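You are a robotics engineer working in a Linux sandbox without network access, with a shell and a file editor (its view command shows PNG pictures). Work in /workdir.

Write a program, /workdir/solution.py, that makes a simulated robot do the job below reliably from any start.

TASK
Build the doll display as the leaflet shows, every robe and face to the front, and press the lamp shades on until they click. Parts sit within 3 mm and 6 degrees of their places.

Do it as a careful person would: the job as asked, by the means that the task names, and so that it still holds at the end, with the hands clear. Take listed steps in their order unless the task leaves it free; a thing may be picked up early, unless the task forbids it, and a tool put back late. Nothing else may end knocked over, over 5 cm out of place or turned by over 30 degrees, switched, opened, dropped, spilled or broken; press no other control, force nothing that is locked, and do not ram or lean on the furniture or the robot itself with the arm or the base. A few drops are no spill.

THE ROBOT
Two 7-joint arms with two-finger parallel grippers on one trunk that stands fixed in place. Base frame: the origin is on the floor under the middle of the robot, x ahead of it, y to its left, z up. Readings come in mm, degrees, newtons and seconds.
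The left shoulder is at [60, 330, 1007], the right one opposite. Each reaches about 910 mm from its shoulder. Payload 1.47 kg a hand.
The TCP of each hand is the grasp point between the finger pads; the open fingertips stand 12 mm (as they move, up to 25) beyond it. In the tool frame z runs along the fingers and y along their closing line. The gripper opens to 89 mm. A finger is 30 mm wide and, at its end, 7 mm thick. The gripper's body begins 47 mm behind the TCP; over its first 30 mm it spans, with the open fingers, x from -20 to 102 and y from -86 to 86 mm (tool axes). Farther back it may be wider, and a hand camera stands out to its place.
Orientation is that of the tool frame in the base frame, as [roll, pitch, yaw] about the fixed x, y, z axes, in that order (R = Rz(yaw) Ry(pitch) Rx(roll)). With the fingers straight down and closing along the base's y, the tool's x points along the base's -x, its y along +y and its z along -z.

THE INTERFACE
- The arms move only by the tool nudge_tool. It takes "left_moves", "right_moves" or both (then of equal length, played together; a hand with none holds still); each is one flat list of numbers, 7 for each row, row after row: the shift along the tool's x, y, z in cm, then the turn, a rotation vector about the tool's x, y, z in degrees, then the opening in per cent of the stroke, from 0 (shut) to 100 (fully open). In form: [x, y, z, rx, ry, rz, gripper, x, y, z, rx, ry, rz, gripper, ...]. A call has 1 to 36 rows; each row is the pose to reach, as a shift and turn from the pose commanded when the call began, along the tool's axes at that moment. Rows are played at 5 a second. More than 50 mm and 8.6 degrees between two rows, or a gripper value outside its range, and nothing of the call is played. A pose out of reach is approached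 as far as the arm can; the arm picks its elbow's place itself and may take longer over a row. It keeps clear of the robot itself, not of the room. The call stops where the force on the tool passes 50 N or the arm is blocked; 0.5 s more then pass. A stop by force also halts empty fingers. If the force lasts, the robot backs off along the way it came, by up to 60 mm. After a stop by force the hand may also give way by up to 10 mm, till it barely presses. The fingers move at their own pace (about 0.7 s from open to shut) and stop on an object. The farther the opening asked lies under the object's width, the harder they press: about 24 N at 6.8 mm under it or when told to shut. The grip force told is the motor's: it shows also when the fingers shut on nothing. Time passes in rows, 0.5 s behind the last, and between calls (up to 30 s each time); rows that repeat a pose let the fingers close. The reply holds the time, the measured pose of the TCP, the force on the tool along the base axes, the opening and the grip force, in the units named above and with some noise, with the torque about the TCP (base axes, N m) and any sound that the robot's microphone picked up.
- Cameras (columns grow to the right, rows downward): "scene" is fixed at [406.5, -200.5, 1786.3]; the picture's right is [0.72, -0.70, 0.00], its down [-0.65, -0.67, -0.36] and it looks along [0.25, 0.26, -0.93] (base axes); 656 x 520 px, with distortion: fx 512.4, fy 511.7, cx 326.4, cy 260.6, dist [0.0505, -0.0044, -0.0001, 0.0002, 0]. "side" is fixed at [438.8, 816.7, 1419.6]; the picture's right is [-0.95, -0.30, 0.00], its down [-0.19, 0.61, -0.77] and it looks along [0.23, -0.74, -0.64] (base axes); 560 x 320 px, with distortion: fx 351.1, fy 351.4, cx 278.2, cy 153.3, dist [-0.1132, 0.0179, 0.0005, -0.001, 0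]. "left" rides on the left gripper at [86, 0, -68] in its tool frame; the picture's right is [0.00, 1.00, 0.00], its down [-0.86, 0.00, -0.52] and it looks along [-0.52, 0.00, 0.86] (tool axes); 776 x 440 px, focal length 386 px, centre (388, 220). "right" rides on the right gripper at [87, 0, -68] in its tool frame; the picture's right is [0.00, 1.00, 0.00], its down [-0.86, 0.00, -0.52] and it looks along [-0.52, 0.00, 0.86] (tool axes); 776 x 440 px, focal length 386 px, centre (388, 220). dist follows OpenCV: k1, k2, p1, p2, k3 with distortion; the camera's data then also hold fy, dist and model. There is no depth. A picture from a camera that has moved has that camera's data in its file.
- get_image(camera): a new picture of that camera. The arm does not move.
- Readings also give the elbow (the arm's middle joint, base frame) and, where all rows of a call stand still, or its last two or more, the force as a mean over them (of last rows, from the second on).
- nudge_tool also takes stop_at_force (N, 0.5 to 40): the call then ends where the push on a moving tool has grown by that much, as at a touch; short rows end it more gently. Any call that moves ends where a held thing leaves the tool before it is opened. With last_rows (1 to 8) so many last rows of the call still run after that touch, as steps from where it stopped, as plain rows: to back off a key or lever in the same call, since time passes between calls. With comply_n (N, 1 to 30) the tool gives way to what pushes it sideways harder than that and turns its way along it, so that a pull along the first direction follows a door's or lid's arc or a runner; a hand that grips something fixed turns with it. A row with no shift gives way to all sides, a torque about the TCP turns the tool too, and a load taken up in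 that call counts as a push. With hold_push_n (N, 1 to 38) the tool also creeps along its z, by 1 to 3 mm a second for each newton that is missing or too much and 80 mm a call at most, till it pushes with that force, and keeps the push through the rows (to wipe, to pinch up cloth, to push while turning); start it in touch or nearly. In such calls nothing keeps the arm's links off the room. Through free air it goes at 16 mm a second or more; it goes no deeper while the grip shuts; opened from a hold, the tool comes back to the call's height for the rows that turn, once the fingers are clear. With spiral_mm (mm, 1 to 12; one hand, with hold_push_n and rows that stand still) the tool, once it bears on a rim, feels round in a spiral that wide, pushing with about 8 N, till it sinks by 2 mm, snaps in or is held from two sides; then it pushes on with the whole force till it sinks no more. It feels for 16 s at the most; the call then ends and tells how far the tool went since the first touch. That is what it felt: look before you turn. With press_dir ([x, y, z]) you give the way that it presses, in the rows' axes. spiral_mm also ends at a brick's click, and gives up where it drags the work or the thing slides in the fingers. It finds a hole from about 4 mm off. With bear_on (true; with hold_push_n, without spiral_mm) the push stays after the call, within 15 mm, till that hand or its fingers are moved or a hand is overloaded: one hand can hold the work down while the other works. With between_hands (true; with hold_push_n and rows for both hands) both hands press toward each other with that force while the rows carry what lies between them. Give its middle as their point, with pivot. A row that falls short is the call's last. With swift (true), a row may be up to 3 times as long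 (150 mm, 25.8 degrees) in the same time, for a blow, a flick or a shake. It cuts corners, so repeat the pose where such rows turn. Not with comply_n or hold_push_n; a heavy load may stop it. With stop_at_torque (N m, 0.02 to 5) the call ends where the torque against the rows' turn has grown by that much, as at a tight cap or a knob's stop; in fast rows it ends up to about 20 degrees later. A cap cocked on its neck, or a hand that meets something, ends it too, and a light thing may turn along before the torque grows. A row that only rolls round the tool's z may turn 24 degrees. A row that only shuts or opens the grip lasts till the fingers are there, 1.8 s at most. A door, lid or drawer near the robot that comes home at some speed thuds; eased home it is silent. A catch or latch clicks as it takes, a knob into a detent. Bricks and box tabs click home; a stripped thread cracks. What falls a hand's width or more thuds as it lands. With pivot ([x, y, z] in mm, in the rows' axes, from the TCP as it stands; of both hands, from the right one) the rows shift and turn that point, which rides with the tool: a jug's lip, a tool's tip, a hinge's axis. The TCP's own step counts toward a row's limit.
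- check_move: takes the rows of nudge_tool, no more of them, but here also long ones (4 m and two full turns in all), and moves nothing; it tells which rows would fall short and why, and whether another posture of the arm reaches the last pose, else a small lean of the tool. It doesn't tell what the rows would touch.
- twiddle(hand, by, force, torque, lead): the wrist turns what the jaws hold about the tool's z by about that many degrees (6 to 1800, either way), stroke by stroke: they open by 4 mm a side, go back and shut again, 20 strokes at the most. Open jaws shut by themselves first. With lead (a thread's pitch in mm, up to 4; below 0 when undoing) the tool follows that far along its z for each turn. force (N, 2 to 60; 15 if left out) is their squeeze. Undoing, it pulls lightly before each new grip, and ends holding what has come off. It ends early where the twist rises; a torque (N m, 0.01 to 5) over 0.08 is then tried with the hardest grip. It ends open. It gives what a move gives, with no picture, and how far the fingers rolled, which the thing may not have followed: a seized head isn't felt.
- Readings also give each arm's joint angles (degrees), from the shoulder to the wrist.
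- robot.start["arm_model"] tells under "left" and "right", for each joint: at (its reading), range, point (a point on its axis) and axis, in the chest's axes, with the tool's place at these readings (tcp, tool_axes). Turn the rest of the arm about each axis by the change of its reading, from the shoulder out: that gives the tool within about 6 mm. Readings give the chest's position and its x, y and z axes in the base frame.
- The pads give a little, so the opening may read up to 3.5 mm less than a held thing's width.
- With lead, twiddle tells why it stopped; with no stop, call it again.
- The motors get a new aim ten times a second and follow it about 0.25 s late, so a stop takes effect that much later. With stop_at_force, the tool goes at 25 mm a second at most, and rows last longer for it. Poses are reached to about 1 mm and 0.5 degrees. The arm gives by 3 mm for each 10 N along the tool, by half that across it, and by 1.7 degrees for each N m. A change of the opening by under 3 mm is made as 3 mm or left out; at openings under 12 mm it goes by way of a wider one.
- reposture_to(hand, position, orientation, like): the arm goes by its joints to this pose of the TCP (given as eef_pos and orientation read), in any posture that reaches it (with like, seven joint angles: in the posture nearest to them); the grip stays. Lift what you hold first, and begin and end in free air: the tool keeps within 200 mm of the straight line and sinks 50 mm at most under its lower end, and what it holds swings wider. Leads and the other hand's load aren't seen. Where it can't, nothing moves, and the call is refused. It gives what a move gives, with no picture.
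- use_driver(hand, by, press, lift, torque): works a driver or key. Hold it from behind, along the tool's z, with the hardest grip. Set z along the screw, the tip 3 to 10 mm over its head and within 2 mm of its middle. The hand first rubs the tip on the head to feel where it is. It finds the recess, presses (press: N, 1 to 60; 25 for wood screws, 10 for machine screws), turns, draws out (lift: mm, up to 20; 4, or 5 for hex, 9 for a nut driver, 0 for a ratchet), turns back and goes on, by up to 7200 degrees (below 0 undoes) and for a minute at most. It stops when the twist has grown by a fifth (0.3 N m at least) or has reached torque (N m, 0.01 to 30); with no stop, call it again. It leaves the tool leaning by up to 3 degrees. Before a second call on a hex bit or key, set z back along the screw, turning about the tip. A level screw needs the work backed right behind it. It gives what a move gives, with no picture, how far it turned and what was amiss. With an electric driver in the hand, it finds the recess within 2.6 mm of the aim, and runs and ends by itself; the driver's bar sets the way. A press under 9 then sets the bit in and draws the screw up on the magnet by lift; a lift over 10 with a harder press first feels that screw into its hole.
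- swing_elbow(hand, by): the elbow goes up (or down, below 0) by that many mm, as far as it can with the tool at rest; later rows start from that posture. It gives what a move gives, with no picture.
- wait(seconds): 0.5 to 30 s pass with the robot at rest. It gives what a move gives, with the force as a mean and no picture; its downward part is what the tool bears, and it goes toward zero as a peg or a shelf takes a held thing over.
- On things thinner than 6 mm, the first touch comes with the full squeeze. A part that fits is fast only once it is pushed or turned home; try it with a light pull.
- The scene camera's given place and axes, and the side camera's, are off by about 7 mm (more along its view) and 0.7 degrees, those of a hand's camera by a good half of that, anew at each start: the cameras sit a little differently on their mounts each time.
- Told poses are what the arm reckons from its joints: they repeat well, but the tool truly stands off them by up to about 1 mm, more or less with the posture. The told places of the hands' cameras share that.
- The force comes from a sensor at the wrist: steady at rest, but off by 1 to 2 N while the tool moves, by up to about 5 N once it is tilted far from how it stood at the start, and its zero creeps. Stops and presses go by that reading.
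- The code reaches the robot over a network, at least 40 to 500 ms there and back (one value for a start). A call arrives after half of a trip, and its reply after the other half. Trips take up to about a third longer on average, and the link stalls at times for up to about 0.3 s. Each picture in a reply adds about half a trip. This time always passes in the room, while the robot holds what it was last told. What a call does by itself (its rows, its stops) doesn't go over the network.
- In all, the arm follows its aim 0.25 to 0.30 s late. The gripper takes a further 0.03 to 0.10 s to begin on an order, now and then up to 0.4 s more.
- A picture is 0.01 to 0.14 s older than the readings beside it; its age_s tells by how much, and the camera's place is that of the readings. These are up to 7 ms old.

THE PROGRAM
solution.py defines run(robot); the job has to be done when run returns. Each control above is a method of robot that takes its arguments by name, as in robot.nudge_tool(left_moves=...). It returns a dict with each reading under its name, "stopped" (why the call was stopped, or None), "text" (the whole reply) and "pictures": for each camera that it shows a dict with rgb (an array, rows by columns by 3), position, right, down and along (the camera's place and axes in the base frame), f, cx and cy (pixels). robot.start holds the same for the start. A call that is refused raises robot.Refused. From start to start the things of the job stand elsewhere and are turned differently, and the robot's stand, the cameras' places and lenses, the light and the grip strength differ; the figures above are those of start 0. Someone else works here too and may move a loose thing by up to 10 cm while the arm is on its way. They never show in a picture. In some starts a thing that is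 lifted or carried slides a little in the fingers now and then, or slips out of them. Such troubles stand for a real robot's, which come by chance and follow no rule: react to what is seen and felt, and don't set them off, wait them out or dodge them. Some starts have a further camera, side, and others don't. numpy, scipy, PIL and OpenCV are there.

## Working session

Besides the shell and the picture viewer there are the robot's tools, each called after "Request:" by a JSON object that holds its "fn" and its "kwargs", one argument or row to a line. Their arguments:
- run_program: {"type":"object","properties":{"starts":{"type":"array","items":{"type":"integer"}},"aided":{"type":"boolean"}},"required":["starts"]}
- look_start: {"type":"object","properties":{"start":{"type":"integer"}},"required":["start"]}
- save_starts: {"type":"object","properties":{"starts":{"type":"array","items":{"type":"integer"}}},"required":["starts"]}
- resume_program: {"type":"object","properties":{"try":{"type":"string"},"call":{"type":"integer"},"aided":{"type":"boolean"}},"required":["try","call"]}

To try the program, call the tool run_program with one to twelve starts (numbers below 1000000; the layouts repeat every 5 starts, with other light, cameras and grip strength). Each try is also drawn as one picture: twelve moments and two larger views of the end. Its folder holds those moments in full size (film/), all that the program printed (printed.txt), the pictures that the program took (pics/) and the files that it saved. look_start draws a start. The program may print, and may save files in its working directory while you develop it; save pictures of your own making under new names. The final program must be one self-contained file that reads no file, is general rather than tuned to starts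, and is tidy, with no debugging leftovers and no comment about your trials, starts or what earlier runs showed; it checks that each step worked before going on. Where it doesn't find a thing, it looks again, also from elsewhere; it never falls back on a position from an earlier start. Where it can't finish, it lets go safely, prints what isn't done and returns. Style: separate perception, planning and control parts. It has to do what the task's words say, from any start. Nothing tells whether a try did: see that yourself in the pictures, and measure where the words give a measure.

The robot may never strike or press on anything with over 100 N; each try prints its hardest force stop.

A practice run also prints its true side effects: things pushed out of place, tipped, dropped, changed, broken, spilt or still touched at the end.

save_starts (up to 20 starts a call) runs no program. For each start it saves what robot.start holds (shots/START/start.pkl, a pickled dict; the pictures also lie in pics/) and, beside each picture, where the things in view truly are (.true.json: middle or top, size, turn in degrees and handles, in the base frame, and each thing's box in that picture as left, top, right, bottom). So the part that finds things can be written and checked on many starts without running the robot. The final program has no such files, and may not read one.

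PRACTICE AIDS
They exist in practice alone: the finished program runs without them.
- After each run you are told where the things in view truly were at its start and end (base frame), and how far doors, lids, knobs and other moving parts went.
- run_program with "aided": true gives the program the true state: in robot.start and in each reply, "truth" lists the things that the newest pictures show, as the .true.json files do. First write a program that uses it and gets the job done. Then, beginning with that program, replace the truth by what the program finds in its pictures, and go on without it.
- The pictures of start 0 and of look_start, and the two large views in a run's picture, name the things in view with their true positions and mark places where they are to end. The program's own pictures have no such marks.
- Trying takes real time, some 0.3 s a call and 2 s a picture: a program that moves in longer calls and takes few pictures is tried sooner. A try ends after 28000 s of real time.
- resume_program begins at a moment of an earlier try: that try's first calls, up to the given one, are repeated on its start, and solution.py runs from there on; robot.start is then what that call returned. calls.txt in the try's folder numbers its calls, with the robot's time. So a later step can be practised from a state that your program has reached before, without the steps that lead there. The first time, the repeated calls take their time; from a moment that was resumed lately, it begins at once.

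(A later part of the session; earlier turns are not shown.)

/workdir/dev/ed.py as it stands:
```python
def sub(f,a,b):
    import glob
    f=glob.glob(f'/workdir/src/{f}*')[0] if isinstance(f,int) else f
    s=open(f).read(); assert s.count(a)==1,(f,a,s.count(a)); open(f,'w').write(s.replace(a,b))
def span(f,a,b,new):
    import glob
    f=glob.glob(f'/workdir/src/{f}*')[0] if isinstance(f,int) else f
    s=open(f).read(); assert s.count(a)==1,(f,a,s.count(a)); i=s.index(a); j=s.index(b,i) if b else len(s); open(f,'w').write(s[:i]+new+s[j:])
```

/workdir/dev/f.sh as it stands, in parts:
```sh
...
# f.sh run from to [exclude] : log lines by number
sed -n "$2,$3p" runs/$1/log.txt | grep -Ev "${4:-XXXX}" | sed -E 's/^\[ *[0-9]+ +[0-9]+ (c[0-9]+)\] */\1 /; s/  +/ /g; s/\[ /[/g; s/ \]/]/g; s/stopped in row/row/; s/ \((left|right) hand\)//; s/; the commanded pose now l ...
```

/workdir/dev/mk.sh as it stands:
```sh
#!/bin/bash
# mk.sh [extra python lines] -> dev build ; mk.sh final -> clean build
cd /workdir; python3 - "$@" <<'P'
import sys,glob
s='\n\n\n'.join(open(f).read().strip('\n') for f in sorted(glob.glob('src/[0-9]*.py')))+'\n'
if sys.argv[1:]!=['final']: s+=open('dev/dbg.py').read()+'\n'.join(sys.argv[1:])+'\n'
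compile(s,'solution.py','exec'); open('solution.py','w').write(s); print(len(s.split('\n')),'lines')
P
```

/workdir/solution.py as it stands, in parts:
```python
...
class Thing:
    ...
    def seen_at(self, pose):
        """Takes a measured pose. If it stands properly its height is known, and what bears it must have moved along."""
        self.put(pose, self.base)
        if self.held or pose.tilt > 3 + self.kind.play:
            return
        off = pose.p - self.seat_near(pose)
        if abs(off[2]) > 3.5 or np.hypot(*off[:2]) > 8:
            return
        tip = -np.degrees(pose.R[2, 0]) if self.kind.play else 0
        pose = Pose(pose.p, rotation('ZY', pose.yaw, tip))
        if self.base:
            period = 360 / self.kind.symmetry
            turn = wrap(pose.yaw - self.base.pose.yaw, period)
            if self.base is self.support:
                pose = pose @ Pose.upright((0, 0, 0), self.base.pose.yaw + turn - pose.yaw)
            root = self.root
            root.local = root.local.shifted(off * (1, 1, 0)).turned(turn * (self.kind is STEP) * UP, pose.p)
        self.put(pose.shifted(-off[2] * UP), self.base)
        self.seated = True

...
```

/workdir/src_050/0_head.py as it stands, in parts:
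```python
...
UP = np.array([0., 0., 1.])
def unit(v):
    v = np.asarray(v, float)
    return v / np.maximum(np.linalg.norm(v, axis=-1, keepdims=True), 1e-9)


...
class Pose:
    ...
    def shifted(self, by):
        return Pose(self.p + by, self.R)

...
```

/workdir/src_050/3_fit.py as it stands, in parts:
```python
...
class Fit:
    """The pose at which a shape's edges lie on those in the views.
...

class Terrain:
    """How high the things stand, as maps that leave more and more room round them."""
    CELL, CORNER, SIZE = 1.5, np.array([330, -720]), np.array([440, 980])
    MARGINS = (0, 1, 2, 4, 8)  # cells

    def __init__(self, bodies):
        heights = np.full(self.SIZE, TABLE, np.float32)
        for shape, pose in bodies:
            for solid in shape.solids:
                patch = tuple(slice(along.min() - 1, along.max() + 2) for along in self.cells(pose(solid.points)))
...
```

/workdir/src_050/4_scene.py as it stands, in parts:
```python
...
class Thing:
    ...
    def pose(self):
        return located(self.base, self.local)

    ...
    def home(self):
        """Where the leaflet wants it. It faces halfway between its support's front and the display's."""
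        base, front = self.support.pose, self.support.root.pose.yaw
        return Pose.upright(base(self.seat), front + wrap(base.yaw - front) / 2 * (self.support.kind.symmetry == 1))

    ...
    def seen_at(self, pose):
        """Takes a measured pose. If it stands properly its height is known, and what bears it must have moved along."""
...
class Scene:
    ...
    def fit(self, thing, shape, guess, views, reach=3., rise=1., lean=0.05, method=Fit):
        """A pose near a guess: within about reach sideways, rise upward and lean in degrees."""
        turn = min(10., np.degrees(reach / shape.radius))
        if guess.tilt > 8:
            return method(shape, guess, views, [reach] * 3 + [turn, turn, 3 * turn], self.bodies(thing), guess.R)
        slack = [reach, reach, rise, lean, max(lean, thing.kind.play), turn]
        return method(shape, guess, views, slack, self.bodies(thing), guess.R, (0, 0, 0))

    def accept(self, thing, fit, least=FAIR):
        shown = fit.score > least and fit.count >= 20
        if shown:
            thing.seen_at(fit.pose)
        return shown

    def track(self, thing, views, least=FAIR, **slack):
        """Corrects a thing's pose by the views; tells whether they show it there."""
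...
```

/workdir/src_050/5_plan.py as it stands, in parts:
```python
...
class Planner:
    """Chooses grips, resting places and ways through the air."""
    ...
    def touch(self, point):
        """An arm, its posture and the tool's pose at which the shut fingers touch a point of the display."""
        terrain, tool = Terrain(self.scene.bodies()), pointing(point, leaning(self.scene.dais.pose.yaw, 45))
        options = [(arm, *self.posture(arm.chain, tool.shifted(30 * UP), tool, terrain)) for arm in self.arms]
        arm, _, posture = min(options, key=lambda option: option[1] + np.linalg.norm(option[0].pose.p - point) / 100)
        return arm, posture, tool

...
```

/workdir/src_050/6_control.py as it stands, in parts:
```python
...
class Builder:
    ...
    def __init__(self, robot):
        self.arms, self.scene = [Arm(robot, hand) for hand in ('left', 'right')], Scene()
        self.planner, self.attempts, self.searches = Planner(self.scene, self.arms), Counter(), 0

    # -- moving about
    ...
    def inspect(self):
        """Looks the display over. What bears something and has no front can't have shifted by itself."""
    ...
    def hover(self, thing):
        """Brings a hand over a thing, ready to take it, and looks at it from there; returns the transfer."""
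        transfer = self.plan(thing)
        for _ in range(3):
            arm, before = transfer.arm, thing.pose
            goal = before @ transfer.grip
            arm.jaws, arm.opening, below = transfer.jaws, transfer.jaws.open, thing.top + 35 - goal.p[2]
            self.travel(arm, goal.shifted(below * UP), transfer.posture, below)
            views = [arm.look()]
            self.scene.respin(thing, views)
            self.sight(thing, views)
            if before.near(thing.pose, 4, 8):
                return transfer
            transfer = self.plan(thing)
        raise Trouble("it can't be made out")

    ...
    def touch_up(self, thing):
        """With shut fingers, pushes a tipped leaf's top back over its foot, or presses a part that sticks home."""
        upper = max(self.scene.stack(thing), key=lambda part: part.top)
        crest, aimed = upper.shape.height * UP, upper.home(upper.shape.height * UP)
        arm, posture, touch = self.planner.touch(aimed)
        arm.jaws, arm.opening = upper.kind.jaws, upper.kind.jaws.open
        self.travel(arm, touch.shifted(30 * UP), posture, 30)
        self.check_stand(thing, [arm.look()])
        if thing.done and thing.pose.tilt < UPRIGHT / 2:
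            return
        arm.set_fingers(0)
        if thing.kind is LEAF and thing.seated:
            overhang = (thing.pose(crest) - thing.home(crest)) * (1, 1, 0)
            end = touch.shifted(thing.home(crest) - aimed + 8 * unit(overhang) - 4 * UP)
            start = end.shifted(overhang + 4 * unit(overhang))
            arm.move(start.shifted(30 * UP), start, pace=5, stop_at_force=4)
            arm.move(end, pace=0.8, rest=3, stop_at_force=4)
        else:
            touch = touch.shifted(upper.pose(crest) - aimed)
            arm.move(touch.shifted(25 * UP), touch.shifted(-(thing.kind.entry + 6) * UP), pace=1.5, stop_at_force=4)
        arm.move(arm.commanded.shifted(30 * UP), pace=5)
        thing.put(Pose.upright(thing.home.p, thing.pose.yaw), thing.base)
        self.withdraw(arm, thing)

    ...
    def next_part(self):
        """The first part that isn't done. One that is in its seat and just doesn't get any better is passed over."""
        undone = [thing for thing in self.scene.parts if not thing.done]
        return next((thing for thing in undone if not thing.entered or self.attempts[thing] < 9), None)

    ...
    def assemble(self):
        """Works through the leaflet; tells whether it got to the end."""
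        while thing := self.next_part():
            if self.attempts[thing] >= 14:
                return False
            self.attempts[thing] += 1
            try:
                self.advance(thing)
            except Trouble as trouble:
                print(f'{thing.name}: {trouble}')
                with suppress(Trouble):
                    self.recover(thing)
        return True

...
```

```bash
cd /workdir && cat > /tmp/e.py <<'E'
exec(open('/workdir/dev/ed.py').read())
sub(4,'''    def accept(self, thing, fit, least=FAIR):
        shown = fit.score > least and fit.count >= 20
        if shown:
            thing.seen_at(fit.pose)
        return shown
''','''    def accept(self, thing, fit, least=FAIR):
        """Takes a fit if it is good enough. A doll's turn hardly shows in the score, so it is measured by itself."""
        shown = fit.score > least and fit.count >= 20
        if shown:
            thing.seen_at(fine_spin(fit) if thing.shape.white else fit.pose)
        return shown
''')
sub(3,'''class Terrain:
''','''def fine_spin(fit):
    """The pose of a fit, refined with the shape free to turn about its own axis."""
    (shape, *_), views = zip(*fit.sights)
    return Fit(shape, fit.pose, views, [0.5, 0.5, 0.5, 0.3, 0.3, 6], fit.blockers, fit.pose.R, shape.centre * UP).pose


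class Terrain:
''')
sub(6,'''        self.planner, self.attempts, self.searches = Planner(self.scene, self.arms), Counter(), 0
''','''        self.planner = Planner(self.scene, self.arms)
        self.attempts, self.pushes, self.searches = Counter(), Counter(), 0
''')
sub(6,'''        """With shut fingers, pushes a tipped leaf's top back over its foot, or presses a part that sticks home."""
''','''        """With shut fingers, pushes a tipped leaf's top back over its foot, or presses a part that sticks home.

        Each further push from the same side goes a little farther.
        """
''')
sub(6,'''            end = touch.shifted(thing.home(crest) - aimed + 8 * unit(overhang) - 4 * UP)
            start = end.shifted(overhang + 4 * unit(overhang))
''','''            side, over_foot = (thing, overhang[0] > 0), touch.shifted(thing.home(crest) - aimed - 4 * UP)
            start = over_foot.shifted(overhang + 12 * unit(overhang))
            end = over_foot.shifted(max(3, 7.5 - 1.5 * self.pushes[side]) * unit(overhang))
            self.pushes[side] += 1
''')
sub(6,'''        for _ in range(3):
            if not self.assemble():
                break
            self.inspect()
            if not self.next_part():
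                break
''','''        for _ in range(2):
            if self.assemble():
                self.inspect()
            if not self.next_part():
                break
        self.assemble()
''')
sub(6,'self.attempts[thing] < 9)','self.attempts[thing] < 12)')
sub(6,'self.attempts[thing] >= 14','self.attempts[thing] >= 16')
E
python3 /tmp/e.py; awk 'length>120' src/*.py; grep -n "white" src/2_kit.py; grep -n "attempts" dev/dbg.py | cut -c1-200; cat dev/h3.py
```

```text
44:    def white(points):
51:    return Shape([lathe(profile, paint)], marks + [bore(4.15), Mark(ring(4.15, top, count=20), UP, DARK)], white)
57:    def white(points):
64:                 [motif(12.6, 27, 12.6, hairline, LIGHT), *marks], white)
97:    return Shape([lathe(profile, 'white'), lathe([(11.45, 33), (11.45, 35.2)], 'black')], stripe + [bore(3.3)])
82:    log('=====',thing.name,s.attempts[thing]); _save(s); return _fp(s,thing)
87:    return next((t for t in s.scene.parts if any(o in t.name for o in ONLY) and not t.done and not (t.entered and s.attempts[t]>=9)),None)
150:            while not t.done and b.attempts[t]<10 and stuck<2:
151:                b.attempts[t]+=1
158:        elif b.attempts[t]>1: log('  RECOVERED',t.name,b.attempts[t])
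src=open('/workdir/dev/show.py').read().split("if __name__")[0]; exec(src)
import re
np.set_printoptions(precision=1,suppress=True,linewidth=170)
part=int(sys.argv[1]); pat=sys.argv[2]; N=0
for f in sorted(glob.glob('/workdir/runs/%s_*/log.txt'%sys.argv[3]))[part::2]:
    run=f.split('/')[-2]; seen=set()
    for l in open(f):
        m=re.search(r'fit (%s) held \[(\d+)\] (\w+) ([\d.]+)/(\d+) d \[(.*?)\] \[(.*?)\]'%pat,l)
        if not m or m.group(2) in seen: continue
        seen.add(m.group(2)); n=int(m.group(2))
        if run=='045_start91' and n>150: continue
        try: v=vload(run,n)
        except Exception as e: continue
        sc=Scene(); t=sc.things[m.group(1)]; p,R,b=v.d['state'][m.group(1)]; pose=Pose(p,R)
        class Hand: pose=v.tool
        t.put(pose,Hand); got=[]; acc=sc.accept
        sc.accept=lambda t,fit:(got.append(fit),acc(t,fit))[1]
        sc.track_held(t,v); fit=got[0]; d=fit.pose.p-pose.p; old=np.array(m.group(6).split(),float); N+=1
        if np.linalg.norm(d-old)>0.8 or fit.score<.7: print(run,n,m.group(1),'old',m.group(4),old,'new %.2f'%fit.score,d,pose.turn_to(fit.pose))
print(N)
```

```bash
cd /workdir && sed -i 's/s.attempts\[t\]>=9/s.attempts[t]>=12/' dev/dbg.py && sed -i 's/if np.linalg.norm(d-old)>0.8 or fit.score<.7: print(run,n,m.group(1),.old.,m.group(4),old,.new %.2f.%fit.score,d,pose.turn_to(fit.pose))/if np.linalg.norm(t.pose.p-pose.p-old)>0.8 or fit.score<.7 or abs(wrap(t.pose.yaw-fit.pose.yaw))>2: print(run,n,m.group(1),"old",m.group(4),old,"new %.2f"%fit.score,t.pose.p-pose.p,pose.turn_to(fit.pose),pose.turn_to(t.pose))/' dev/h3.py; export OMP_NUM_THREADS=1; (timeout 200 python3 dev/h3.py 0 '[\w ]+ (?:head|body)' '050' | cut -c1-150 > /tmp/o1.txt 2>&1 & timeout 200 python3 dev/h3.py 1 '[\w ]+ (?:head|body)' '050' | cut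 -c1-150 > /tmp/o2.txt 2>&1; wait); cat /tmp/o1.txt /tmp/o2.txt; sed -n 128,176p dev/dbg.py | cut -c1-170
```

```text
050_start115 33 hatted head old 0.99 [-0.4  0.1  0.1] new 0.99 [-0.4  0.2  0. ] [ 0.1  0.6 -0. ] [ 0.2  0.6 -2.2]
050_start115 35 hatted head old 0.96 [0.  0.1 0.1] new 0.96 [ 0.   0.1 -0. ] [ 0.1 -0.1 -0.1] [ 0.1 -0.  -2.1]
050_start115 159 hatted head old 0.97 [-0.7  0.1  1.9] new 0.97 [-0.8  0.1  0. ] [0.  0.5 0.1] [0.  0.6 0.5]
050_start115 161 hatted head old 0.98 [ 0.4 -0.   1.7] new 0.98 [ 0.3 -0.  -0. ] [-0.  -0.3  0.1] [-0.  -0.4  0.5]
050_start117 111 left bare head old 0.83 [-0.1  0.1 -0.1] new 0.83 [-0.1  0.1 -0.3] [0.1 0.2 0.1] [0.  0.2 2.2]
050_start117 112 left bare head old 0.95 [ 0.1 -0.   0.2] new 0.95 [ 0. -0. -0.] [-0.  -0.   0.1] [-0.   0.1  2.3]
95
050_start114 109 left bare head old 0.83 [-0.1  0.1 -0. ] new 0.83 [-0.1  0.2 -0.1] [ 0.2 -0.   0.1] [ 0.2 -0.1  3.2]
050_start114 110 left bare head old 0.72 [-0.5 -0.  -0.5] new 0.72 [-0.5 -0.  -0.5] [ 0.4 -2.   0.6] [ 0.4 -2.   6.4]
050_start114 129 right bare head old 0.85 [0.2 0.  1.1] new 0.85 [ 0.2  0.  -0. ] [-0.  -0.1 -0. ] [-0.  -0.2 -0.4]
050_start116 124 right bare head old 0.80 [-0.  0. -0.] new 0.80 [-0.   0.1 -0.2] [ 0.   0.  -0.1] [-0.  -0.  -2.4]
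050_start116 125 right bare head old 0.76 [-0.   0.1  0.2] new 0.76 [ 0.   0.2 -0. ] [ 0.1  0.  -0.1] [ 0.1 -0.  -2.5]
050_start118 21 blue body old 0.93 [-0.  -0.1  1.2] new 0.93 [-0.3 -0.1  0. ] [0.2 0.4 0.1] [0.2 0.5 1.6]
050_start118 22 blue body old 0.93 [0.2 0.1 1.2] new 0.93 [-0.  0.  0.] [0.1 0.  0.1] [-0.   0.   1.4]
050_start118 23 blue body old 0.94 [0.2 0.1 1.2] new 0.94 [-0.  0.  0.] [0.  0.1 0.1] [0.  0.1 1. ]
050_start118 33 hatted head old 0.97 [-0.3  0.2  1.1] new 0.97 [-0.4  0.2 -0. ] [ 0.8  1.4 -0.8] [ 0.8  1.5 -1.1]
050_start118 35 hatted head old 0.94 [0.3 0.1 1.1] new 0.94 [ 0.2  0.1 -0. ] [ 0.1 -0.2 -0.1] [ 0.1 -0.2 -0.6]
050_start118 109 left bare head old 0.91 [-0.   0.2  0. ] new 0.91 [-0.   0.3 -0.1] [ 0.3 -0.3  0.1] [ 0.3 -0.3  2.4]
050_start118 110 left bare head old 0.96 [ 0.1 -0.  -0. ] new 0.96 [ 0.1 -0.1 -0.2] [-0.1 -0.2  0.1] [-0.2 -0.2  2.8]
050_start118 111 left bare head old 0.99 [ 0.2 -0.   0.4] new 0.99 [ 0.1 -0.1 -0. ] [-0.  -0.1  0.1] [-0.1 -0.1  2.6]
050_start118 123 right bare head old 0.95 [-1.2 -0.1  0.5] new 0.95 [-1.1 -0.1  0.2] [-0.2  0.1 11.2] [-0.3  0.  15.3]
050_start118 124 right bare head old 0.91 [0.1 0.  0.2] new 0.91 [ 0.1 -0.   0. ] [-0.1 -0.2  0.1] [-0.1 -0.2  4.2]
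94
    if DROP and t and t.name not in _DR['done'] and np.linalg.norm(goal.p[:2]-arm.pose.p[:2])>45:
        _DR['done'].add(t.name); rng=_DR['rng']=_DR['rng'] or np.random.default_rng(int(1e3*abs(np.sum(_ST['start']['left_eef_pos'])+np.sum(_ST['start']['pictures']['left
        route=next(filter(arm.can_follow,s.planner.routes(arm,goal)),None)
        if route and rng.uniform()<DROP and re.search(DROPS,t.name):
            k=1+int(rng.uniform()*(len(route)-1)); rows=arm.rows(route[:k+2])[arm.hand+'_moves']
            if k+2>35: rows=arm.rows(route[:k+2][1::2])[arm.hand+'_moves']
            for j in (1,2,3):
                if len(rows)>=7*j+7: rows[-7*(j-1)-1]=min(100,100*(arm.width+14)/OPEN)
            rows[-1]=min(100,100*(arm.width+14)/OPEN)
            try: arm.note(arm.robot.nudge_tool(**{arm.hand+'_moves':rows}))
            except arm.robot.Refused: return _gl(s,arm,goal)
            log('  DROP',t.name,'at',t.pose.p); arm.move(rest=3); _ST['rec']=-LIMIT*0; raise Trouble('dropped')
    return _gl(s,arm,goal)
Builder.glide=_glide; SEED=0
0 and _wrap(Planner,'shove',lambda r,s,t:log('  SHOVE',*((r[0].hand,r[2].p,r[3].p-r[2].p,ht(r[2].R)) if r else ['NONE'])))
def drops(b):
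    b.begin()
    for t in b.scene.parts:
        if ONLY and not any(o in t.name for o in ONLY): continue
        if t.support is not b.scene.dais and not t.support.done: continue
        _ST['rec']=0; stuck=0
        try:
            while not t.done and b.attempts[t]<10 and stuck<2:
                b.attempts[t]+=1
                try: b.advance(t)
                except Trouble as e:
                    print(t.name,':',e); stuck+=('no grip' in str(e))*2
                    if stuck<2: b.recover(t)
        except Enough: pass
        if not t.done: print('FAILED',t.name)
        elif b.attempts[t]>1: log('  RECOVERED',t.name,b.attempts[t])
    for a in b.arms: b.park(a)
def run(robot):
    _ST['start']=robot.start
    b=_ST['b']=_load(Spy(robot)) if RESUME else Builder(Spy(robot))
    try: MAIN(b)
    except Enough: print('ENOUGH')
    except Exception: print(traceback.format_exc()[-900:])
    log('END')
```

```bash
cd /workdir && dev/mk.sh "RESUME=[('050_start113',357)]" "ONLY=['middle leaf']" "LIMIT=2"; sed -n 355,359p runs/050_start113/calls.txt
```

```text
2295 lines
355 686.7 s nudge_tool
356 688.5 s nudge_tool
357 688.9 s get_image
358 690.1 s check_move
359 691.9 s nudge_tool
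```

Request:
{"fn": "resume_program", "kwargs": {
  "try": "050_start113",
  "call": 357
}}

```text
start 113: the program ran to its end; ended at 805 s after 52 calls; force stops 0; side effects: none; picture: runs/051_start113/film.png
truly, at the start (base frame, mm): black dais middle [726.0, 59.0, 755.0], turned -92.0 degrees; red step middle [590.0, 74.0, 765.0], turned -90.0 degrees; gold screen leaf middle [755.0, 364.0, 823.0], turned -13.0 degrees; gold screen leaf middle [745.0, 320.0, 823.0], turned -13.0 degrees; gold screen leaf middle [734.0, 269.0, 823.0], turned -13.0 degrees; blue doll body middle [837.0, -155.0, 763.0], turned -102.0 degrees; tall-hatted doll head middle [699.0, -238.0, 779.0], turned -97.0 degrees; purple doll body middle [595.0, -248.0, 763.0], turned -92.0 degrees; crowned doll head middle [699.0, -182.0, 773.0], turned -79.0 degrees; pink doll body middle [833.0, -251.0, 760.0], turned -71.0 degrees; bare doll head middle [751.0, -266.0, 771.0], turned -106.0 degrees; yellow doll body middle [564.0, -107.0, 760.0], turned -111.0 degrees; bare doll head middle [751.0, -154.0, 771.0], turned -70.0 degrees; green doll body middle [602.0, -359.0, 760.0], turned -91.0 degrees; bare doll head middle [751.0, -210.0, 771.0], turned -88.0 degrees; black lamp stem middle [548.0, 341.0, 785.0], turned -83.0 degrees
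truly, at the end (base frame, mm): black dais middle [726.0, 59.0, 755.0], turned -92.0 degrees; red step middle [752.0, 58.0, 785.0], turned -92.0 degrees; gold screen leaf middle [797.0, 146.0, 823.0], turned -92.0 degrees; gold screen leaf middle [793.0, 56.0, 823.0], turned -92.0 degrees; gold screen leaf middle [790.0, -34.0, 823.0], turned -92.0 degrees; blue doll body middle [754.0, 100.0, 823.0], turned -92.0 degrees; tall-hatted doll head middle [754.0, 100.0, 863.0], turned -93.0 degrees; purple doll body middle [751.0, 17.0, 823.0], turned -91.0 degrees; crowned doll head middle [750.0, 17.0, 856.0], turned -92.0 degrees; pink doll body middle [833.0, -251.0, 760.0], turned -71.0 degrees; bare doll head middle [749.0, -263.0, 771.0], turned -106.0 degrees; yellow doll body middle [564.0, -107.0, 760.0], turned -111.0 degrees; bare doll head middle [750.0, -152.0, 771.0], turned -71.0 degrees; green doll body middle [602.0, -359.0, 760.0], turned -91.0 degrees; bare doll head middle [749.0, -208.0, 771.0], turned -88.0 degrees; black lamp stem middle [757.0, 168.0, 823.0], turned -65.0 degrees
Not done: blue body
Not done: purple body
Not done: hatted head
Not done: crowned head
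Not done: left shade
Not done: right leaf
Not done: pink body
Not done: yellow body
Not done: green body
Not done: left bare head
Not done: middle bare head
Not done: right bare head
Not done: green tree
Not done: pink tree
```

```bash
cd /workdir; sed -E 's/\[ *[0-9]+ +[0-9]+ (c[0-9]+)\] */\1 /; s/  +/ /g; s/stopped in row/row/; s/; the commanded.*//' runs/051_start113/log.txt | grep -v "look \|fingers \|Not done" | cut -c1-130 | head -70
```

```text
c358 ===== middle leaf 1
c364 fit middle leaf [1] OK 0.82/192 d [-0. 0. 0.] [-0. -0.4 0. ] at [793.6 59.1 746. ] [-0. 1.7 -1.8] 
c364 fit right leaf [1] OK 0.86/163 d [ 0. 0. -0.] [-0. -0.4 0.1] at [790.5 -30.9 746. ] [-0. 0.3 -1.9] 
c364 fit left leaf [1] OK 0.58/99 d [0. 0. 0.] [-0. -0.3 -0.1] at [796.7 149. 746. ] [-0. 0.4 -1.9] 
c366 nudge l 12 {'stop_at_force': 4} [803.4 58.4 924.4] F [-0.2 -0.2 -0.5] w0.0 
c367 nudge l 15 {'stop_at_force': 4} [794.6 59. 924. ] F [-0.3 0. -0.4] w0.0 
c371 fit middle leaf [2] OK 0.86/208 d [0.2 0.4 0. ] [-0. 2.3 -0.2] at [793.8 59.5 746. ] [-0. 2.3 -2. ] 
c371 fit right leaf [2] OK 0.85/189 d [ 0. -0. 0.] [ 0. 0.2 -0. ] at [790.7 -30.5 746. ] [ 0. 0.5 -1.9] 
c371 fit left leaf [2] OK 0.65/171 d [ 0. 0. -0.] [-0. 0.2 -0. ] at [796.9 149.4 746. ] [-0. 0.5 -1.9] 
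c371 PLACED middle leaf seated True turn -0.0
c371 ===== middle leaf 2
c374 fit middle leaf [3] OK 0.97/196 d [-0.8 0.2 0. ] [-0. 0.3 -0. ] at [793. 59.7 746. ] [-0. 2.6 -2. ] 
c374 fit right leaf [3] OK 0.73/113 d [ 0.2 0.6 -0.1] [-0.1 0.5 0.1] at [790.1 -29.7 745.9] [-0.1 0.9 -1.9] 
c374 fit left leaf [3] FAIL 0.42/87 d [-0. -0. 0.] [-0. 0.1 -0. ] at [796.3 150.2 746. ] [-0. 0.6 -1.9] 
c376 nudge l 12 {'stop_at_force': 4} [804.9 59.9 923.8] F [-0.3 0.1 -0.5] w0.0 
c377 nudge l 20 {'stop_at_force': 4} [792.6 60.2 924.5] F [-0.2 -0.1 -0.6] w0.0 
c381 fit middle leaf [4] OK 0.70/221 d [ 0.8 -0.4 -0. ] [ 0. 0.8 -0. ] at [793.9 59.8 746. ] [ 0. 0.8 -2. ] 
c381 fit right leaf [4] OK 0.82/194 d [-0. 0. -0.] [-0. -0.5 0. ] at [790.8 -30.1 746. ] [-0. 0.5 -1.9] 
c381 fit left leaf [4] OK 0.64/172 d [ 0. 0. -0.] [-0. -0. -0.] at [797. 149.8 746. ] [-0. 0.5 -1.9] 
c381 PLACED middle leaf seated True turn -0.0
c381 ===== inspect
c406 fit dais [6, 7, 5, 8] FAIL 0.59/535 d [-0.1 0.1 0. ] [-0. 0. -0.] at [725.8 62.3 740. ] [-0. 0. -2.] 
c406 find dais False
c406 fit blue body [8, 5, 6, 7] FAIL 0.62/296 d [ 0.3 -0.4 -0.1] [0. 0. 0.3] at [753.7 102.9 799.9] [ 0. 0. -2.1] 
c406 find blue body False
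c406 fit purple body [6, 8, 7, 5] FAIL 0.57/256 d [ 0.1 0.2 -0. ] [-0. 0. 5.7] at [750.7 19.5 800. ] [-0. 0. -4.] 
c406 find purple body False
c406 fit hatted head [8, 5, 6, 7] FAIL 0.54/206 d [ 1.4 -0.4 -1.8] [ 0. 0. -0.1] at [754.8 102.9 829.2] [ 0. 0. -2.4] 
c406 find hatted head False
c406 fit crowned head [8, 6, 7, 5] FAIL 0.45/157 d [-0.1 0.2 -0.1] [-0. -0. 0.] at [750.4 19.5 830.9] [-0. -0. -9.9] 
c406 find crowned head False
c406 fit left shade [5, 8, 6, 7] FAIL 0.65/362 d [ 1.3 0.5 -2.8] [-0. 0. 0.] at [757.1 171.7 847.2] [-0. 0. -2.] 
c406 find left shade True [757.2 171.9 846.3] [-0. -0. 0.1]
c406 fit right shade [7, 8, 6, 5] FAIL 0.61/354 d [ 1.1 0.6 -2.5] [-0. -0. 0.] at [749.2 -48.1 847.5] [-0. -0. -2.3] 
c406 find right shade True [749.2 -47.8 850. ] [ 0. 0. -1.]
c406 fit right leaf [8, 7, 6, 5] FAIL 0.69/557 d [-2.7 -0.9 -3.5] [-0. 0.5 -0.1] at [789.2 -30.1 742.5] [-0. 1. -2.] 
c406 find right leaf True [789. -30.2 742.3] [-0. 1.1 -2.1]
c406 fit left leaf [8, 5, 6, 7] OK 0.74/625 d [-0. -0.2 -2.6] [ 0. -0.5 -0. ] at [798. 150.4 743.4] [-0. 0. -2.] 
c406 fit middle leaf [8, 6, 7, 5] OK 0.75/588 d [-0.6 -0.1 -2.6] [ 0. -0.6 0. ] at [794.3 60.4 743.4] [ 0. 0.2 -2. ] 
c406 fit pink body [7, 8, 6, 5] FAIL 0.46/197 d [ 1.9 5.5 -0.6] [-0. 0. 3.9] at [ 835. -246.2 739.4] [-0. 0. -9.2] 
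c406 find pink body True [ 840.1 -247.1 733.5] [ 2.2 -2. 24.1]
c406 find yellow body False
c406 find green body False
c406 fit left bare head [7, 6, 8, 5] FAIL 0.34/80 d [0.3 5. 0.1] [-0. 0. -0.] at [ 751.4 -148.9 748.5] [-0. 0. 18.2] 
c406 find left bare head False
c406 fit middle bare head [7, 6, 8, 5] FAIL 0.48/117 d [ 1.3 9.1 -1.9] [0. 0. 0.8] at [ 752.4 -200.9 746.5] [0. 0. 2.3] 
c406 find middle bare head False
c406 fit right bare head [7, 5] FAIL 0.52/58 d [ 1. 6.4 -3.7] [-0. 0. -2.4] at [ 752.1 -259.6 744.7] [ -0. 0. -16.1] 
c406 find right bare head False
c406 find green tree False
c406 find pink tree False
c409 END
```

```bash
cd /workdir && cat > /tmp/e.py <<'E'
exec(open('/workdir/dev/ed.py').read())
sub(4,'if abs(off[2]) > 3.5 or np.hypot(*off[:2]) > 8:','if not -5 < off[2] < 3.5 or np.hypot(*off[:2]) > 8:')
E
python3 /tmp/e.py; dev/mk.sh final; rm -rf src_052; cp -r src src_052; cp solution.py final_052.py; sed -n 1,32p solution.py; grep -n "#" solution.py | cut -c1-150; grep -n "print(\|open(" solution.py; python3 -c "import solution"; python3 -m pyflakes solution.py 2>&1 | head -5
```

```text
2126 lines
"""Builds the doll display of the leaflet with two arms and their hand cameras.

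Lengths are in mm and angles in degrees. A thing's frame has its origin under its middle, x to its back,
y to the left as seen from the front, and z up.
"""
from collections import Counter, defaultdict
from contextlib import suppress
from dataclasses import dataclass
from functools import cached_property, lru_cache
from itertools import product

import cv2
import numpy as np
from scipy.linalg import eigvalsh
from scipy.ndimage import gaussian_filter1d, maximum_filter, maximum_filter1d
from scipy.spatial import ConvexHull
from scipy.spatial.transform import Rotation

# ------------------------------------------------------------------------------------------------ geometry

UP = np.array([0., 0., 1.])


def unit(v):
    v = np.asarray(v, float)
    return v / np.maximum(np.linalg.norm(v, axis=-1, keepdims=True), 1e-9)


def wrap(angle, period=360.):
    return (angle + period / 2) % period - period / 2


19:# ------------------------------------------------------------------------------------------------ geometry
231:# ------------------------------------------------------------------------------------------------ the kit
234:OPEN = 88.8     # the fingers' widest opening
235:SPINS = 40      # steps in which a turn about a thing's axis is planned
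236:UPRIGHT = 1.3   # the greatest lean that counts as none
362:    symmetry: int = 1          # so many turns about its axis serve alike
363:    jaws: Jaws = None          # for its usual grips
364:    bites: tuple = ()          # best first
365:    flanks: tuple = ()         # the bites for when it has fallen over
366:    sides: tuple = (1, 0, 0)   # every nth of the hand's spins suits its sides, from which on, and what any other costs
367:    tilt: float = 45           # the hand's lean that shows it best
368:    blind: float = None        # the lean that shows it edge on
369:    entry: float = 0           # how far it slides into or onto its seat
370:    weight: float = 0.4        # newtons, at the most
371:    keyed: bool = False        # whether its seat takes it only when turned right
372:    play: float = 0            # how far it may tip forward or back where it stands
373:    repose: float = 88         # its lean when it lies on the table
374:    holes: tuple = ()          # of a holder: where things stand in it
413:# The things that parts stand on or in; they stay where they are.
423:# The leaflet's steps in their order: the part, its kind, its holder, what it goes on, and where.
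448:# ------------------------------------------------------------------------------------------------ the hand
500:# ------------------------------------------------------------------------------------------------ perception
502:# Each paint's looks beside the table's grey: (red - green) and (blue - green) over brightness, and log brightness.
511:EXPLAINED = UNSEEN + 1  # added to the number of a paint that a known thing accounts for
512:NEAR, FAR = (485, 865), (850, 960)  # two strips of the table, by x; the leaflet stands in the far one
666:        self.allowance = max(1., shape.roughness * view.f / distance)  # pixels that an edge may be off
875:    MARGINS = (0, 1, 2, 4, 8)  # cells
987:        self.origin = None  # the base and the pose on it from which it was last lifted
988:        self.missed = None  # where it should have been, while it hasn't been seen again from close by
1085:    # The share of its edges that a thing has to show: to a camera whose mount is known but roughly, where it is
1086:    # expected, elsewhere, and to end a search.
1252:# ------------------------------------------------------------------------------------------------ planning
1254:CRUISE = TABLE + 250  # a hand at this height is clear of all things
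1262:    # The wrist and the forearm as balls, whose centres lie so far along the sixth and the fifth joint's axes.
1412:        self.latest = None  # the tool's pose that the last plan leads to first
1413:        self.shunned = []   # such poses that didn't work out
1625:# ------------------------------------------------------------------------------------------------ control
1716:    # Where the left hand's camera looks to see its half of the table: x, y, distance, heading and tilt.
1720:    # The same for a look at the display, with a point in the dais's frame.
1723:    # The left hand's headings and tilts for a close look from several sides, the most telling first.
1732:    # -- moving about
1782:    # -- looking round
1834:    # -- handling
2035:    # -- the job
2100:                print(f'{thing.name}: {trouble}')
2118:                print(f'Not done: {thing.name}')
python3.13: No module named pyflakes
```

Request:
{"fn": "run_program", "kwargs": {
  "starts": [119,120,121,122,123,124]
}}

```text
start 119: the program ran to its end; ended at 1008 s after 657 calls; force stops 0; side effects: none; picture: runs/052_start119/film.png
truly, at the start (base frame, mm): black dais middle [732.0, 63.0, 755.0], turned -85.0 degrees; red step middle [565.0, 52.0, 765.0], turned -95.0 degrees; gold screen leaf middle [723.0, 369.0, 823.0], turned 1.0 degrees; gold screen leaf middle [724.0, 324.0, 823.0], turned 1.0 degrees; gold screen leaf middle [726.0, 271.0, 823.0], turned 1.0 degrees; blue doll body middle [831.0, -150.0, 763.0], turned -84.0 degrees; tall-hatted doll head middle [694.0, -220.0, 779.0], turned -96.0 degrees; purple doll body middle [601.0, -228.0, 763.0], turned -98.0 degrees; crowned doll head middle [694.0, -164.0, 773.0], turned -78.0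 degrees; pink doll body middle [817.0, -225.0, 760.0], turned -68.0 degrees; bare doll head middle [747.0, -248.0, 771.0], turned -105.0 degrees; yellow doll body middle [606.0, -137.0, 760.0], turned -102.0 degrees; bare doll head middle [746.0, -136.0, 771.0], turned -69.0 degrees; green doll body middle [634.0, -334.0, 760.0], turned -74.0 degrees; bare doll head middle [746.0, -192.0, 771.0], turned -87.0 degrees; black lamp stem middle [608.0, 360.0, 785.0], turned -98.0 degrees
truly, at the end (base frame, mm): black dais middle [732.0, 63.0, 755.0], turned -85.0 degrees; red step middle [759.0, 66.0, 785.0], turned 95.0 degrees; gold screen leaf middle [792.0, 159.0, 823.0], turned -85.0 degrees; gold screen leaf middle [800.0, 69.0, 823.0], turned 95.0 degrees; gold screen leaf middle [810.0, -20.0, 824.0], turned 95.0 degrees; blue doll body middle [755.0, 108.0, 823.0], turned -85.0 degrees; tall-hatted doll head middle [756.0, 108.0, 863.0], turned -86.0 degrees; purple doll body middle [763.0, 24.0, 823.0], turned -84.0 degrees; crowned doll head middle [763.0, 24.0, 856.0], turned -85.0 degrees; pink doll body middle [681.0, 119.0, 780.0], turned -84.0 degrees; bare doll head middle [692.0, -1.0, 807.0], turned -84.0 degrees; yellow doll body middle [687.0, 59.0, 780.0], turned -85.0 degrees; bare doll head middle [681.0, 119.0, 807.0], turned -85.0 degrees; green doll body middle [692.0, -1.0, 780.0], turned -85.0 degrees; bare doll head middle [687.0, 59.0, 807.0], turned -85.0 degrees; black lamp stem middle [749.0, 176.0, 823.0], turned -78.0 degrees

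start 120: the program ran to its end; ended at 1137 s after 665 calls; force stops 0; side effects: none; picture: runs/052_start120/film.png
truly, at the start (base frame, mm): black dais middle [715.0, 64.0, 755.0], turned -92.0 degrees; red step middle [560.0, 69.0, 765.0], turned -80.0 degrees; gold screen leaf middle [724.0, 365.0, 823.0], turned -2.0 degrees; gold screen leaf middle [723.0, 320.0, 823.0], turned -2.0 degrees; gold screen leaf middle [722.0, 267.0, 823.0], turned -2.0 degrees; blue doll body middle [823.0, -136.0, 763.0], turned -93.0 degrees; tall-hatted doll head middle [694.0, -215.0, 779.0], turned -94.0 degrees; purple doll body middle [571.0, -243.0, 763.0], turned -109.0 degrees; crowned doll head middle [690.0, -159.0, 773.0], turned -76.0 degrees; pink doll body middle [827.0, -226.0, 760.0], turned -59.0 degrees; bare doll head middle [747.0, -240.0, 771.0], turned -103.0 degrees; yellow doll body middle [557.0, -154.0, 760.0], turned -117.0 degrees; bare doll head middle [741.0, -128.0, 771.0], turned -67.0 degrees; green doll body middle [551.0, -315.0, 760.0], turned -94.0 degrees; bare doll head middle [744.0, -184.0, 771.0], turned -85.0 degrees; black lamp stem middle [594.0, 355.0, 785.0], turned -90.0 degrees
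truly, at the end (base frame, mm): black dais middle [715.0, 64.0, 755.0], turned -92.0 degrees; red step middle [741.0, 63.0, 785.0], turned -92.0 degrees; gold screen leaf middle [786.0, 151.0, 823.0], turned -92.0 degrees; gold screen leaf middle [783.0, 61.0, 823.0], turned -92.0 degrees; gold screen leaf middle [779.0, -29.0, 823.0], turned 88.0 degrees; blue doll body middle [743.0, 105.0, 823.0], turned -91.0 degrees; tall-hatted doll head middle [744.0, 105.0, 863.0], turned -92.0 degrees; purple doll body middle [740.0, 22.0, 823.0], turned -91.0 degrees; crowned doll head middle [740.0, 22.0, 856.0], turned -92.0 degrees; pink doll body middle [671.0, 126.0, 780.0], turned -92.0 degrees; bare doll head middle [667.0, 6.0, 807.0], turned -92.0 degrees; yellow doll body middle [669.0, 66.0, 780.0], turned -92.0 degrees; bare doll head middle [672.0, 127.0, 807.0], turned -92.0 degrees; green doll body middle [667.0, 6.0, 780.0], turned -92.0 degrees; bare doll head middle [669.0, 66.0, 807.0], turned -92.0 degrees; black lamp stem middle [737.0, -47.0, 823.0], turned -56.0 degrees

start 121: the program ran to its end; ended at 2335 s after 1264 calls; force stops 0; side effects: none; picture: runs/052_start121/film.png
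truly, at the start (base frame, mm): black dais middle [729.0, 48.0, 755.0], turned -88.0 degrees; red step middle [563.0, 41.0, 765.0], turned -97.0 degrees; gold screen leaf middle [702.0, 354.0, 823.0], turned 4.0 degrees; gold screen leaf middle [705.0, 309.0, 823.0], turned 4.0 degrees; gold screen leaf middle [709.0, 256.0, 823.0], turned 4.0 degrees; blue doll body middle [822.0, -155.0, 763.0], turned -72.0 degrees; tall-hatted doll head middle [694.0, -243.0, 779.0], turned -94.0 degrees; purple doll body middle [614.0, -245.0, 763.0], turned -119.0 degrees; crowned doll head middle [691.0, -187.0, 773.0], turned -76.0 degrees; pink doll body middle [814.0, -265.0, 760.0], turned -77.0 degrees; bare doll head middle [748.0, -268.0, 771.0], turned -103.0 degrees; yellow doll body middle [558.0, -162.0, 760.0], turned -117.0 degrees; bare doll head middle [741.0, -156.0, 771.0], turned -67.0 degrees; green doll body middle [624.0, -327.0, 760.0], turned -97.0 degrees; bare doll head middle [745.0, -212.0, 771.0], turned -85.0 degrees; black lamp stem middle [568.0, 281.0, 785.0], turned -109.0 degrees
truly, at the end (base frame, mm): black dais middle [729.0, 48.0, 755.0], turned -88.0 degrees; red step middle [755.0, 49.0, 785.0], turned 92.0 degrees; gold screen leaf middle [702.0, 358.0, 823.0], turned 4.0 degrees; gold screen leaf middle [705.0, 312.0, 823.0], turned 4.0 degrees; gold screen leaf middle [591.0, 510.0, 743.0], turned -90.0 degrees; blue doll body middle [753.0, 91.0, 823.0], turned -87.0 degrees; tall-hatted doll head middle [753.0, 91.0, 863.0], turned -88.0 degrees; purple doll body middle [756.0, 8.0, 823.0], turned -87.0 degrees; crowned doll head middle [756.0, 8.0, 856.0], turned -88.0 degrees; pink doll body middle [814.0, -265.0, 760.0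], turned -77.0 degrees; bare doll head middle [748.0, -268.0, 771.0], turned -103.0 degrees; yellow doll body middle [558.0, -162.0, 760.0], turned -117.0 degrees; bare doll head middle [741.0, -156.0, 771.0], turned -67.0 degrees; green doll body middle [624.0, -327.0, 760.0], turned -97.0 degrees; bare doll head middle [745.0, -212.0, 771.0], turned -85.0 degrees; black lamp stem middle [759.0, -61.0, 823.0], turned -79.0 degrees
right leaf: it didn't go in
right leaf: it didn't go in
right leaf: the right leaf isn't where it was
right leaf: the hand found no way
right leaf: the hand found no way
right leaf: the hand found no way
right leaf: the hand found no way
right leaf: the hand found no way
right leaf: the hand found no way
right leaf: the hand found no way
Not done: right leaf
Not done: left leaf
Not done: middle leaf
Not done: pink body
Not done: yellow body
Not done: green body
Not done: left bare head
Not done: middle bare head
Not done: right bare head
Not done: green tree
Not done: pink tree

start 122: the program ran to its end; ended at 877 s after 596 calls; force stops 0; side effects: none; picture: runs/052_start122/film.png
truly, at the start (base frame, mm): black dais middle [735.0, 65.0, 755.0], turned -91.0 degrees; red step middle [598.0, 92.0, 765.0], turned -91.0 degrees; gold screen leaf middle [724.0, 360.0, 823.0], turned -1.0 degrees; gold screen leaf middle [723.0, 315.0, 823.0], turned -1.0 degrees; gold screen leaf middle [723.0, 262.0, 823.0], turned -1.0 degrees; blue doll body middle [816.0, -135.0, 763.0], turned -77.0 degrees; tall-hatted doll head middle [697.0, -220.0, 779.0], turned -95.0 degrees; purple doll body middle [555.0, -256.0, 763.0], turned -88.0 degrees; crowned doll head middle [695.0, -164.0, 773.0], turned -77.0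 degrees; pink doll body middle [812.0, -273.0, 760.0], turned -70.0 degrees; bare doll head middle [750.0, -247.0, 771.0], turned -104.0 degrees; yellow doll body middle [560.0, -112.0, 760.0], turned -123.0 degrees; bare doll head middle [747.0, -135.0, 771.0], turned -68.0 degrees; green doll body middle [634.0, -318.0, 760.0], turned -95.0 degrees; bare doll head middle [748.0, -191.0, 771.0], turned -86.0 degrees; black lamp stem middle [538.0, 328.0, 785.0], turned -81.0 degrees
truly, at the end (base frame, mm): black dais middle [735.0, 65.0, 755.0], turned -91.0 degrees; red step middle [761.0, 65.0, 785.0], turned -91.0 degrees; gold screen leaf middle [805.0, 153.0, 823.0], turned -91.0 degrees; gold screen leaf middle [803.0, 64.0, 823.0], turned -91.0 degrees; gold screen leaf middle [801.0, -27.0, 823.0], turned 89.0 degrees; blue doll body middle [762.0, 107.0, 823.0], turned -90.0 degrees; tall-hatted doll head middle [763.0, 107.0, 863.0], turned -92.0 degrees; purple doll body middle [760.0, 23.0, 823.0], turned -90.0 degrees; crowned doll head middle [760.0, 23.0, 856.0], turned -91.0 degrees; pink doll body middle [690.0, 126.0, 780.0], turned -89.0 degrees; bare doll head middle [687.0, 7.0, 807.0], turned -91.0 degrees; yellow doll body middle [689.0, 66.0, 780.0], turned -90.0 degrees; bare doll head middle [690.0, 126.0, 807.0], turned -90.0 degrees; green doll body middle [687.0, 6.0, 780.0], turned -91.0 degrees; bare doll head middle [689.0, 66.0, 807.0], turned -91.0 degrees; black lamp stem middle [759.0, -45.0, 823.0], turned -62.0 degrees

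start 123: the program ran to its end; ended at 1379 s after 789 calls; force stops 0; side effects: none; picture: runs/052_start123/film.png
truly, at the start (base frame, mm): black dais middle [726.0, 58.0, 755.0], turned -92.0 degrees; red step middle [590.0, 74.0, 765.0], turned -90.0 degrees; gold screen leaf middle [755.0, 364.0, 823.0], turned -13.0 degrees; gold screen leaf middle [745.0, 320.0, 823.0], turned -13.0 degrees; gold screen leaf middle [734.0, 268.0, 823.0], turned -13.0 degrees; blue doll body middle [837.0, -155.0, 763.0], turned -102.0 degrees; tall-hatted doll head middle [699.0, -238.0, 779.0], turned -97.0 degrees; purple doll body middle [595.0, -248.0, 763.0], turned -92.0 degrees; crowned doll head middle [699.0, -182.0, 773.0], turned -79.0 degrees; pink doll body middle [833.0, -251.0, 760.0], turned -71.0 degrees; bare doll head middle [751.0, -266.0, 771.0], turned -106.0 degrees; yellow doll body middle [564.0, -107.0, 760.0], turned -111.0 degrees; bare doll head middle [751.0, -154.0, 771.0], turned -70.0 degrees; green doll body middle [602.0, -359.0, 760.0], turned -91.0 degrees; bare doll head middle [751.0, -210.0, 771.0], turned -88.0 degrees; black lamp stem middle [548.0, 341.0, 785.0], turned -83.0 degrees
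truly, at the end (base frame, mm): black dais middle [726.0, 59.0, 755.0], turned -92.0 degrees; red step middle [752.0, 58.0, 785.0], turned -93.0 degrees; gold screen leaf middle [797.0, 146.0, 823.0], turned -93.0 degrees; gold screen leaf middle [791.0, 55.0, 824.0], turned -92.0 degrees; gold screen leaf middle [789.0, -34.0, 823.0], turned -92.0 degrees; blue doll body middle [754.0, 99.0, 823.0], turned -92.0 degrees; tall-hatted doll head middle [754.0, 99.0, 863.0], turned -93.0 degrees; purple doll body middle [750.0, 16.0, 823.0], turned -92.0 degrees; crowned doll head middle [750.0, 16.0, 856.0], turned -93.0 degrees; pink doll body middle [682.0, 121.0, 780.0], turned -92.0 degrees; bare doll head middle [677.0, 1.0, 807.0], turned -91.0 degrees; yellow doll body middle [680.0, 60.0, 780.0], turned -91.0 degrees; bare doll head middle [682.0, 121.0, 807.0], turned -93.0 degrees; green doll body middle [677.0, 1.0, 780.0], turned -92.0 degrees; bare doll head middle [680.0, 61.0, 807.0], turned -92.0 degrees; black lamp stem middle [747.0, -52.0, 823.0], turned -58.0 degrees
green body: the green body isn't where it was

start 124: the program ran to its end; ended at 1077 s after 751 calls; force stops 0; side effects: none; picture: runs/052_start124/film.png
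truly, at the start (base frame, mm): black dais middle [732.0, 63.0, 755.0], turned -85.0 degrees; red step middle [565.0, 52.0, 765.0], turned -95.0 degrees; gold screen leaf middle [723.0, 369.0, 823.0], turned 1.0 degrees; gold screen leaf middle [724.0, 324.0, 823.0], turned 1.0 degrees; gold screen leaf middle [726.0, 271.0, 823.0], turned 1.0 degrees; blue doll body middle [831.0, -150.0, 763.0], turned -84.0 degrees; tall-hatted doll head middle [694.0, -220.0, 779.0], turned -96.0 degrees; purple doll body middle [601.0, -228.0, 763.0], turned -98.0 degrees; crowned doll head middle [694.0, -164.0, 773.0], turned -78.0 degrees; pink doll body middle [817.0, -225.0, 760.0], turned -68.0 degrees; bare doll head middle [747.0, -248.0, 771.0], turned -105.0 degrees; yellow doll body middle [606.0, -137.0, 760.0], turned -102.0 degrees; bare doll head middle [746.0, -136.0, 771.0], turned -69.0 degrees; green doll body middle [634.0, -334.0, 760.0], turned -74.0 degrees; bare doll head middle [746.0, -192.0, 771.0], turned -87.0 degrees; black lamp stem middle [608.0, 360.0, 785.0], turned -98.0 degrees
truly, at the end (base frame, mm): black dais middle [732.0, 63.0, 755.0], turned -85.0 degrees; red step middle [759.0, 66.0, 785.0], turned 95.0 degrees; gold screen leaf middle [792.0, 159.0, 823.0], turned -85.0 degrees; gold screen leaf middle [800.0, 69.0, 823.0], turned 95.0 degrees; gold screen leaf middle [808.0, -21.0, 823.0], turned 95.0 degrees; blue doll body middle [755.0, 107.0, 823.0], turned -84.0 degrees; tall-hatted doll head middle [755.0, 107.0, 863.0], turned -85.0 degrees; purple doll body middle [762.0, 25.0, 823.0], turned -84.0 degrees; crowned doll head middle [762.0, 25.0, 856.0], turned -85.0 degrees; pink doll body middle [681.0, 119.0,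 780.0], turned -85.0 degrees; bare doll head middle [692.0, -1.0, 807.0], turned -85.0 degrees; yellow doll body middle [686.0, 59.0, 780.0], turned -85.0 degrees; bare doll head middle [681.0, 119.0, 807.0], turned -85.0 degrees; green doll body middle [692.0, -1.0, 780.0], turned -84.0 degrees; bare doll head middle [686.0, 59.0, 807.0], turned -85.0 degrees; black lamp stem middle [749.0, 176.0, 823.0], turned -76.0 degrees
blue body: the blue body isn't where it was
blue body: the fingers met something
```

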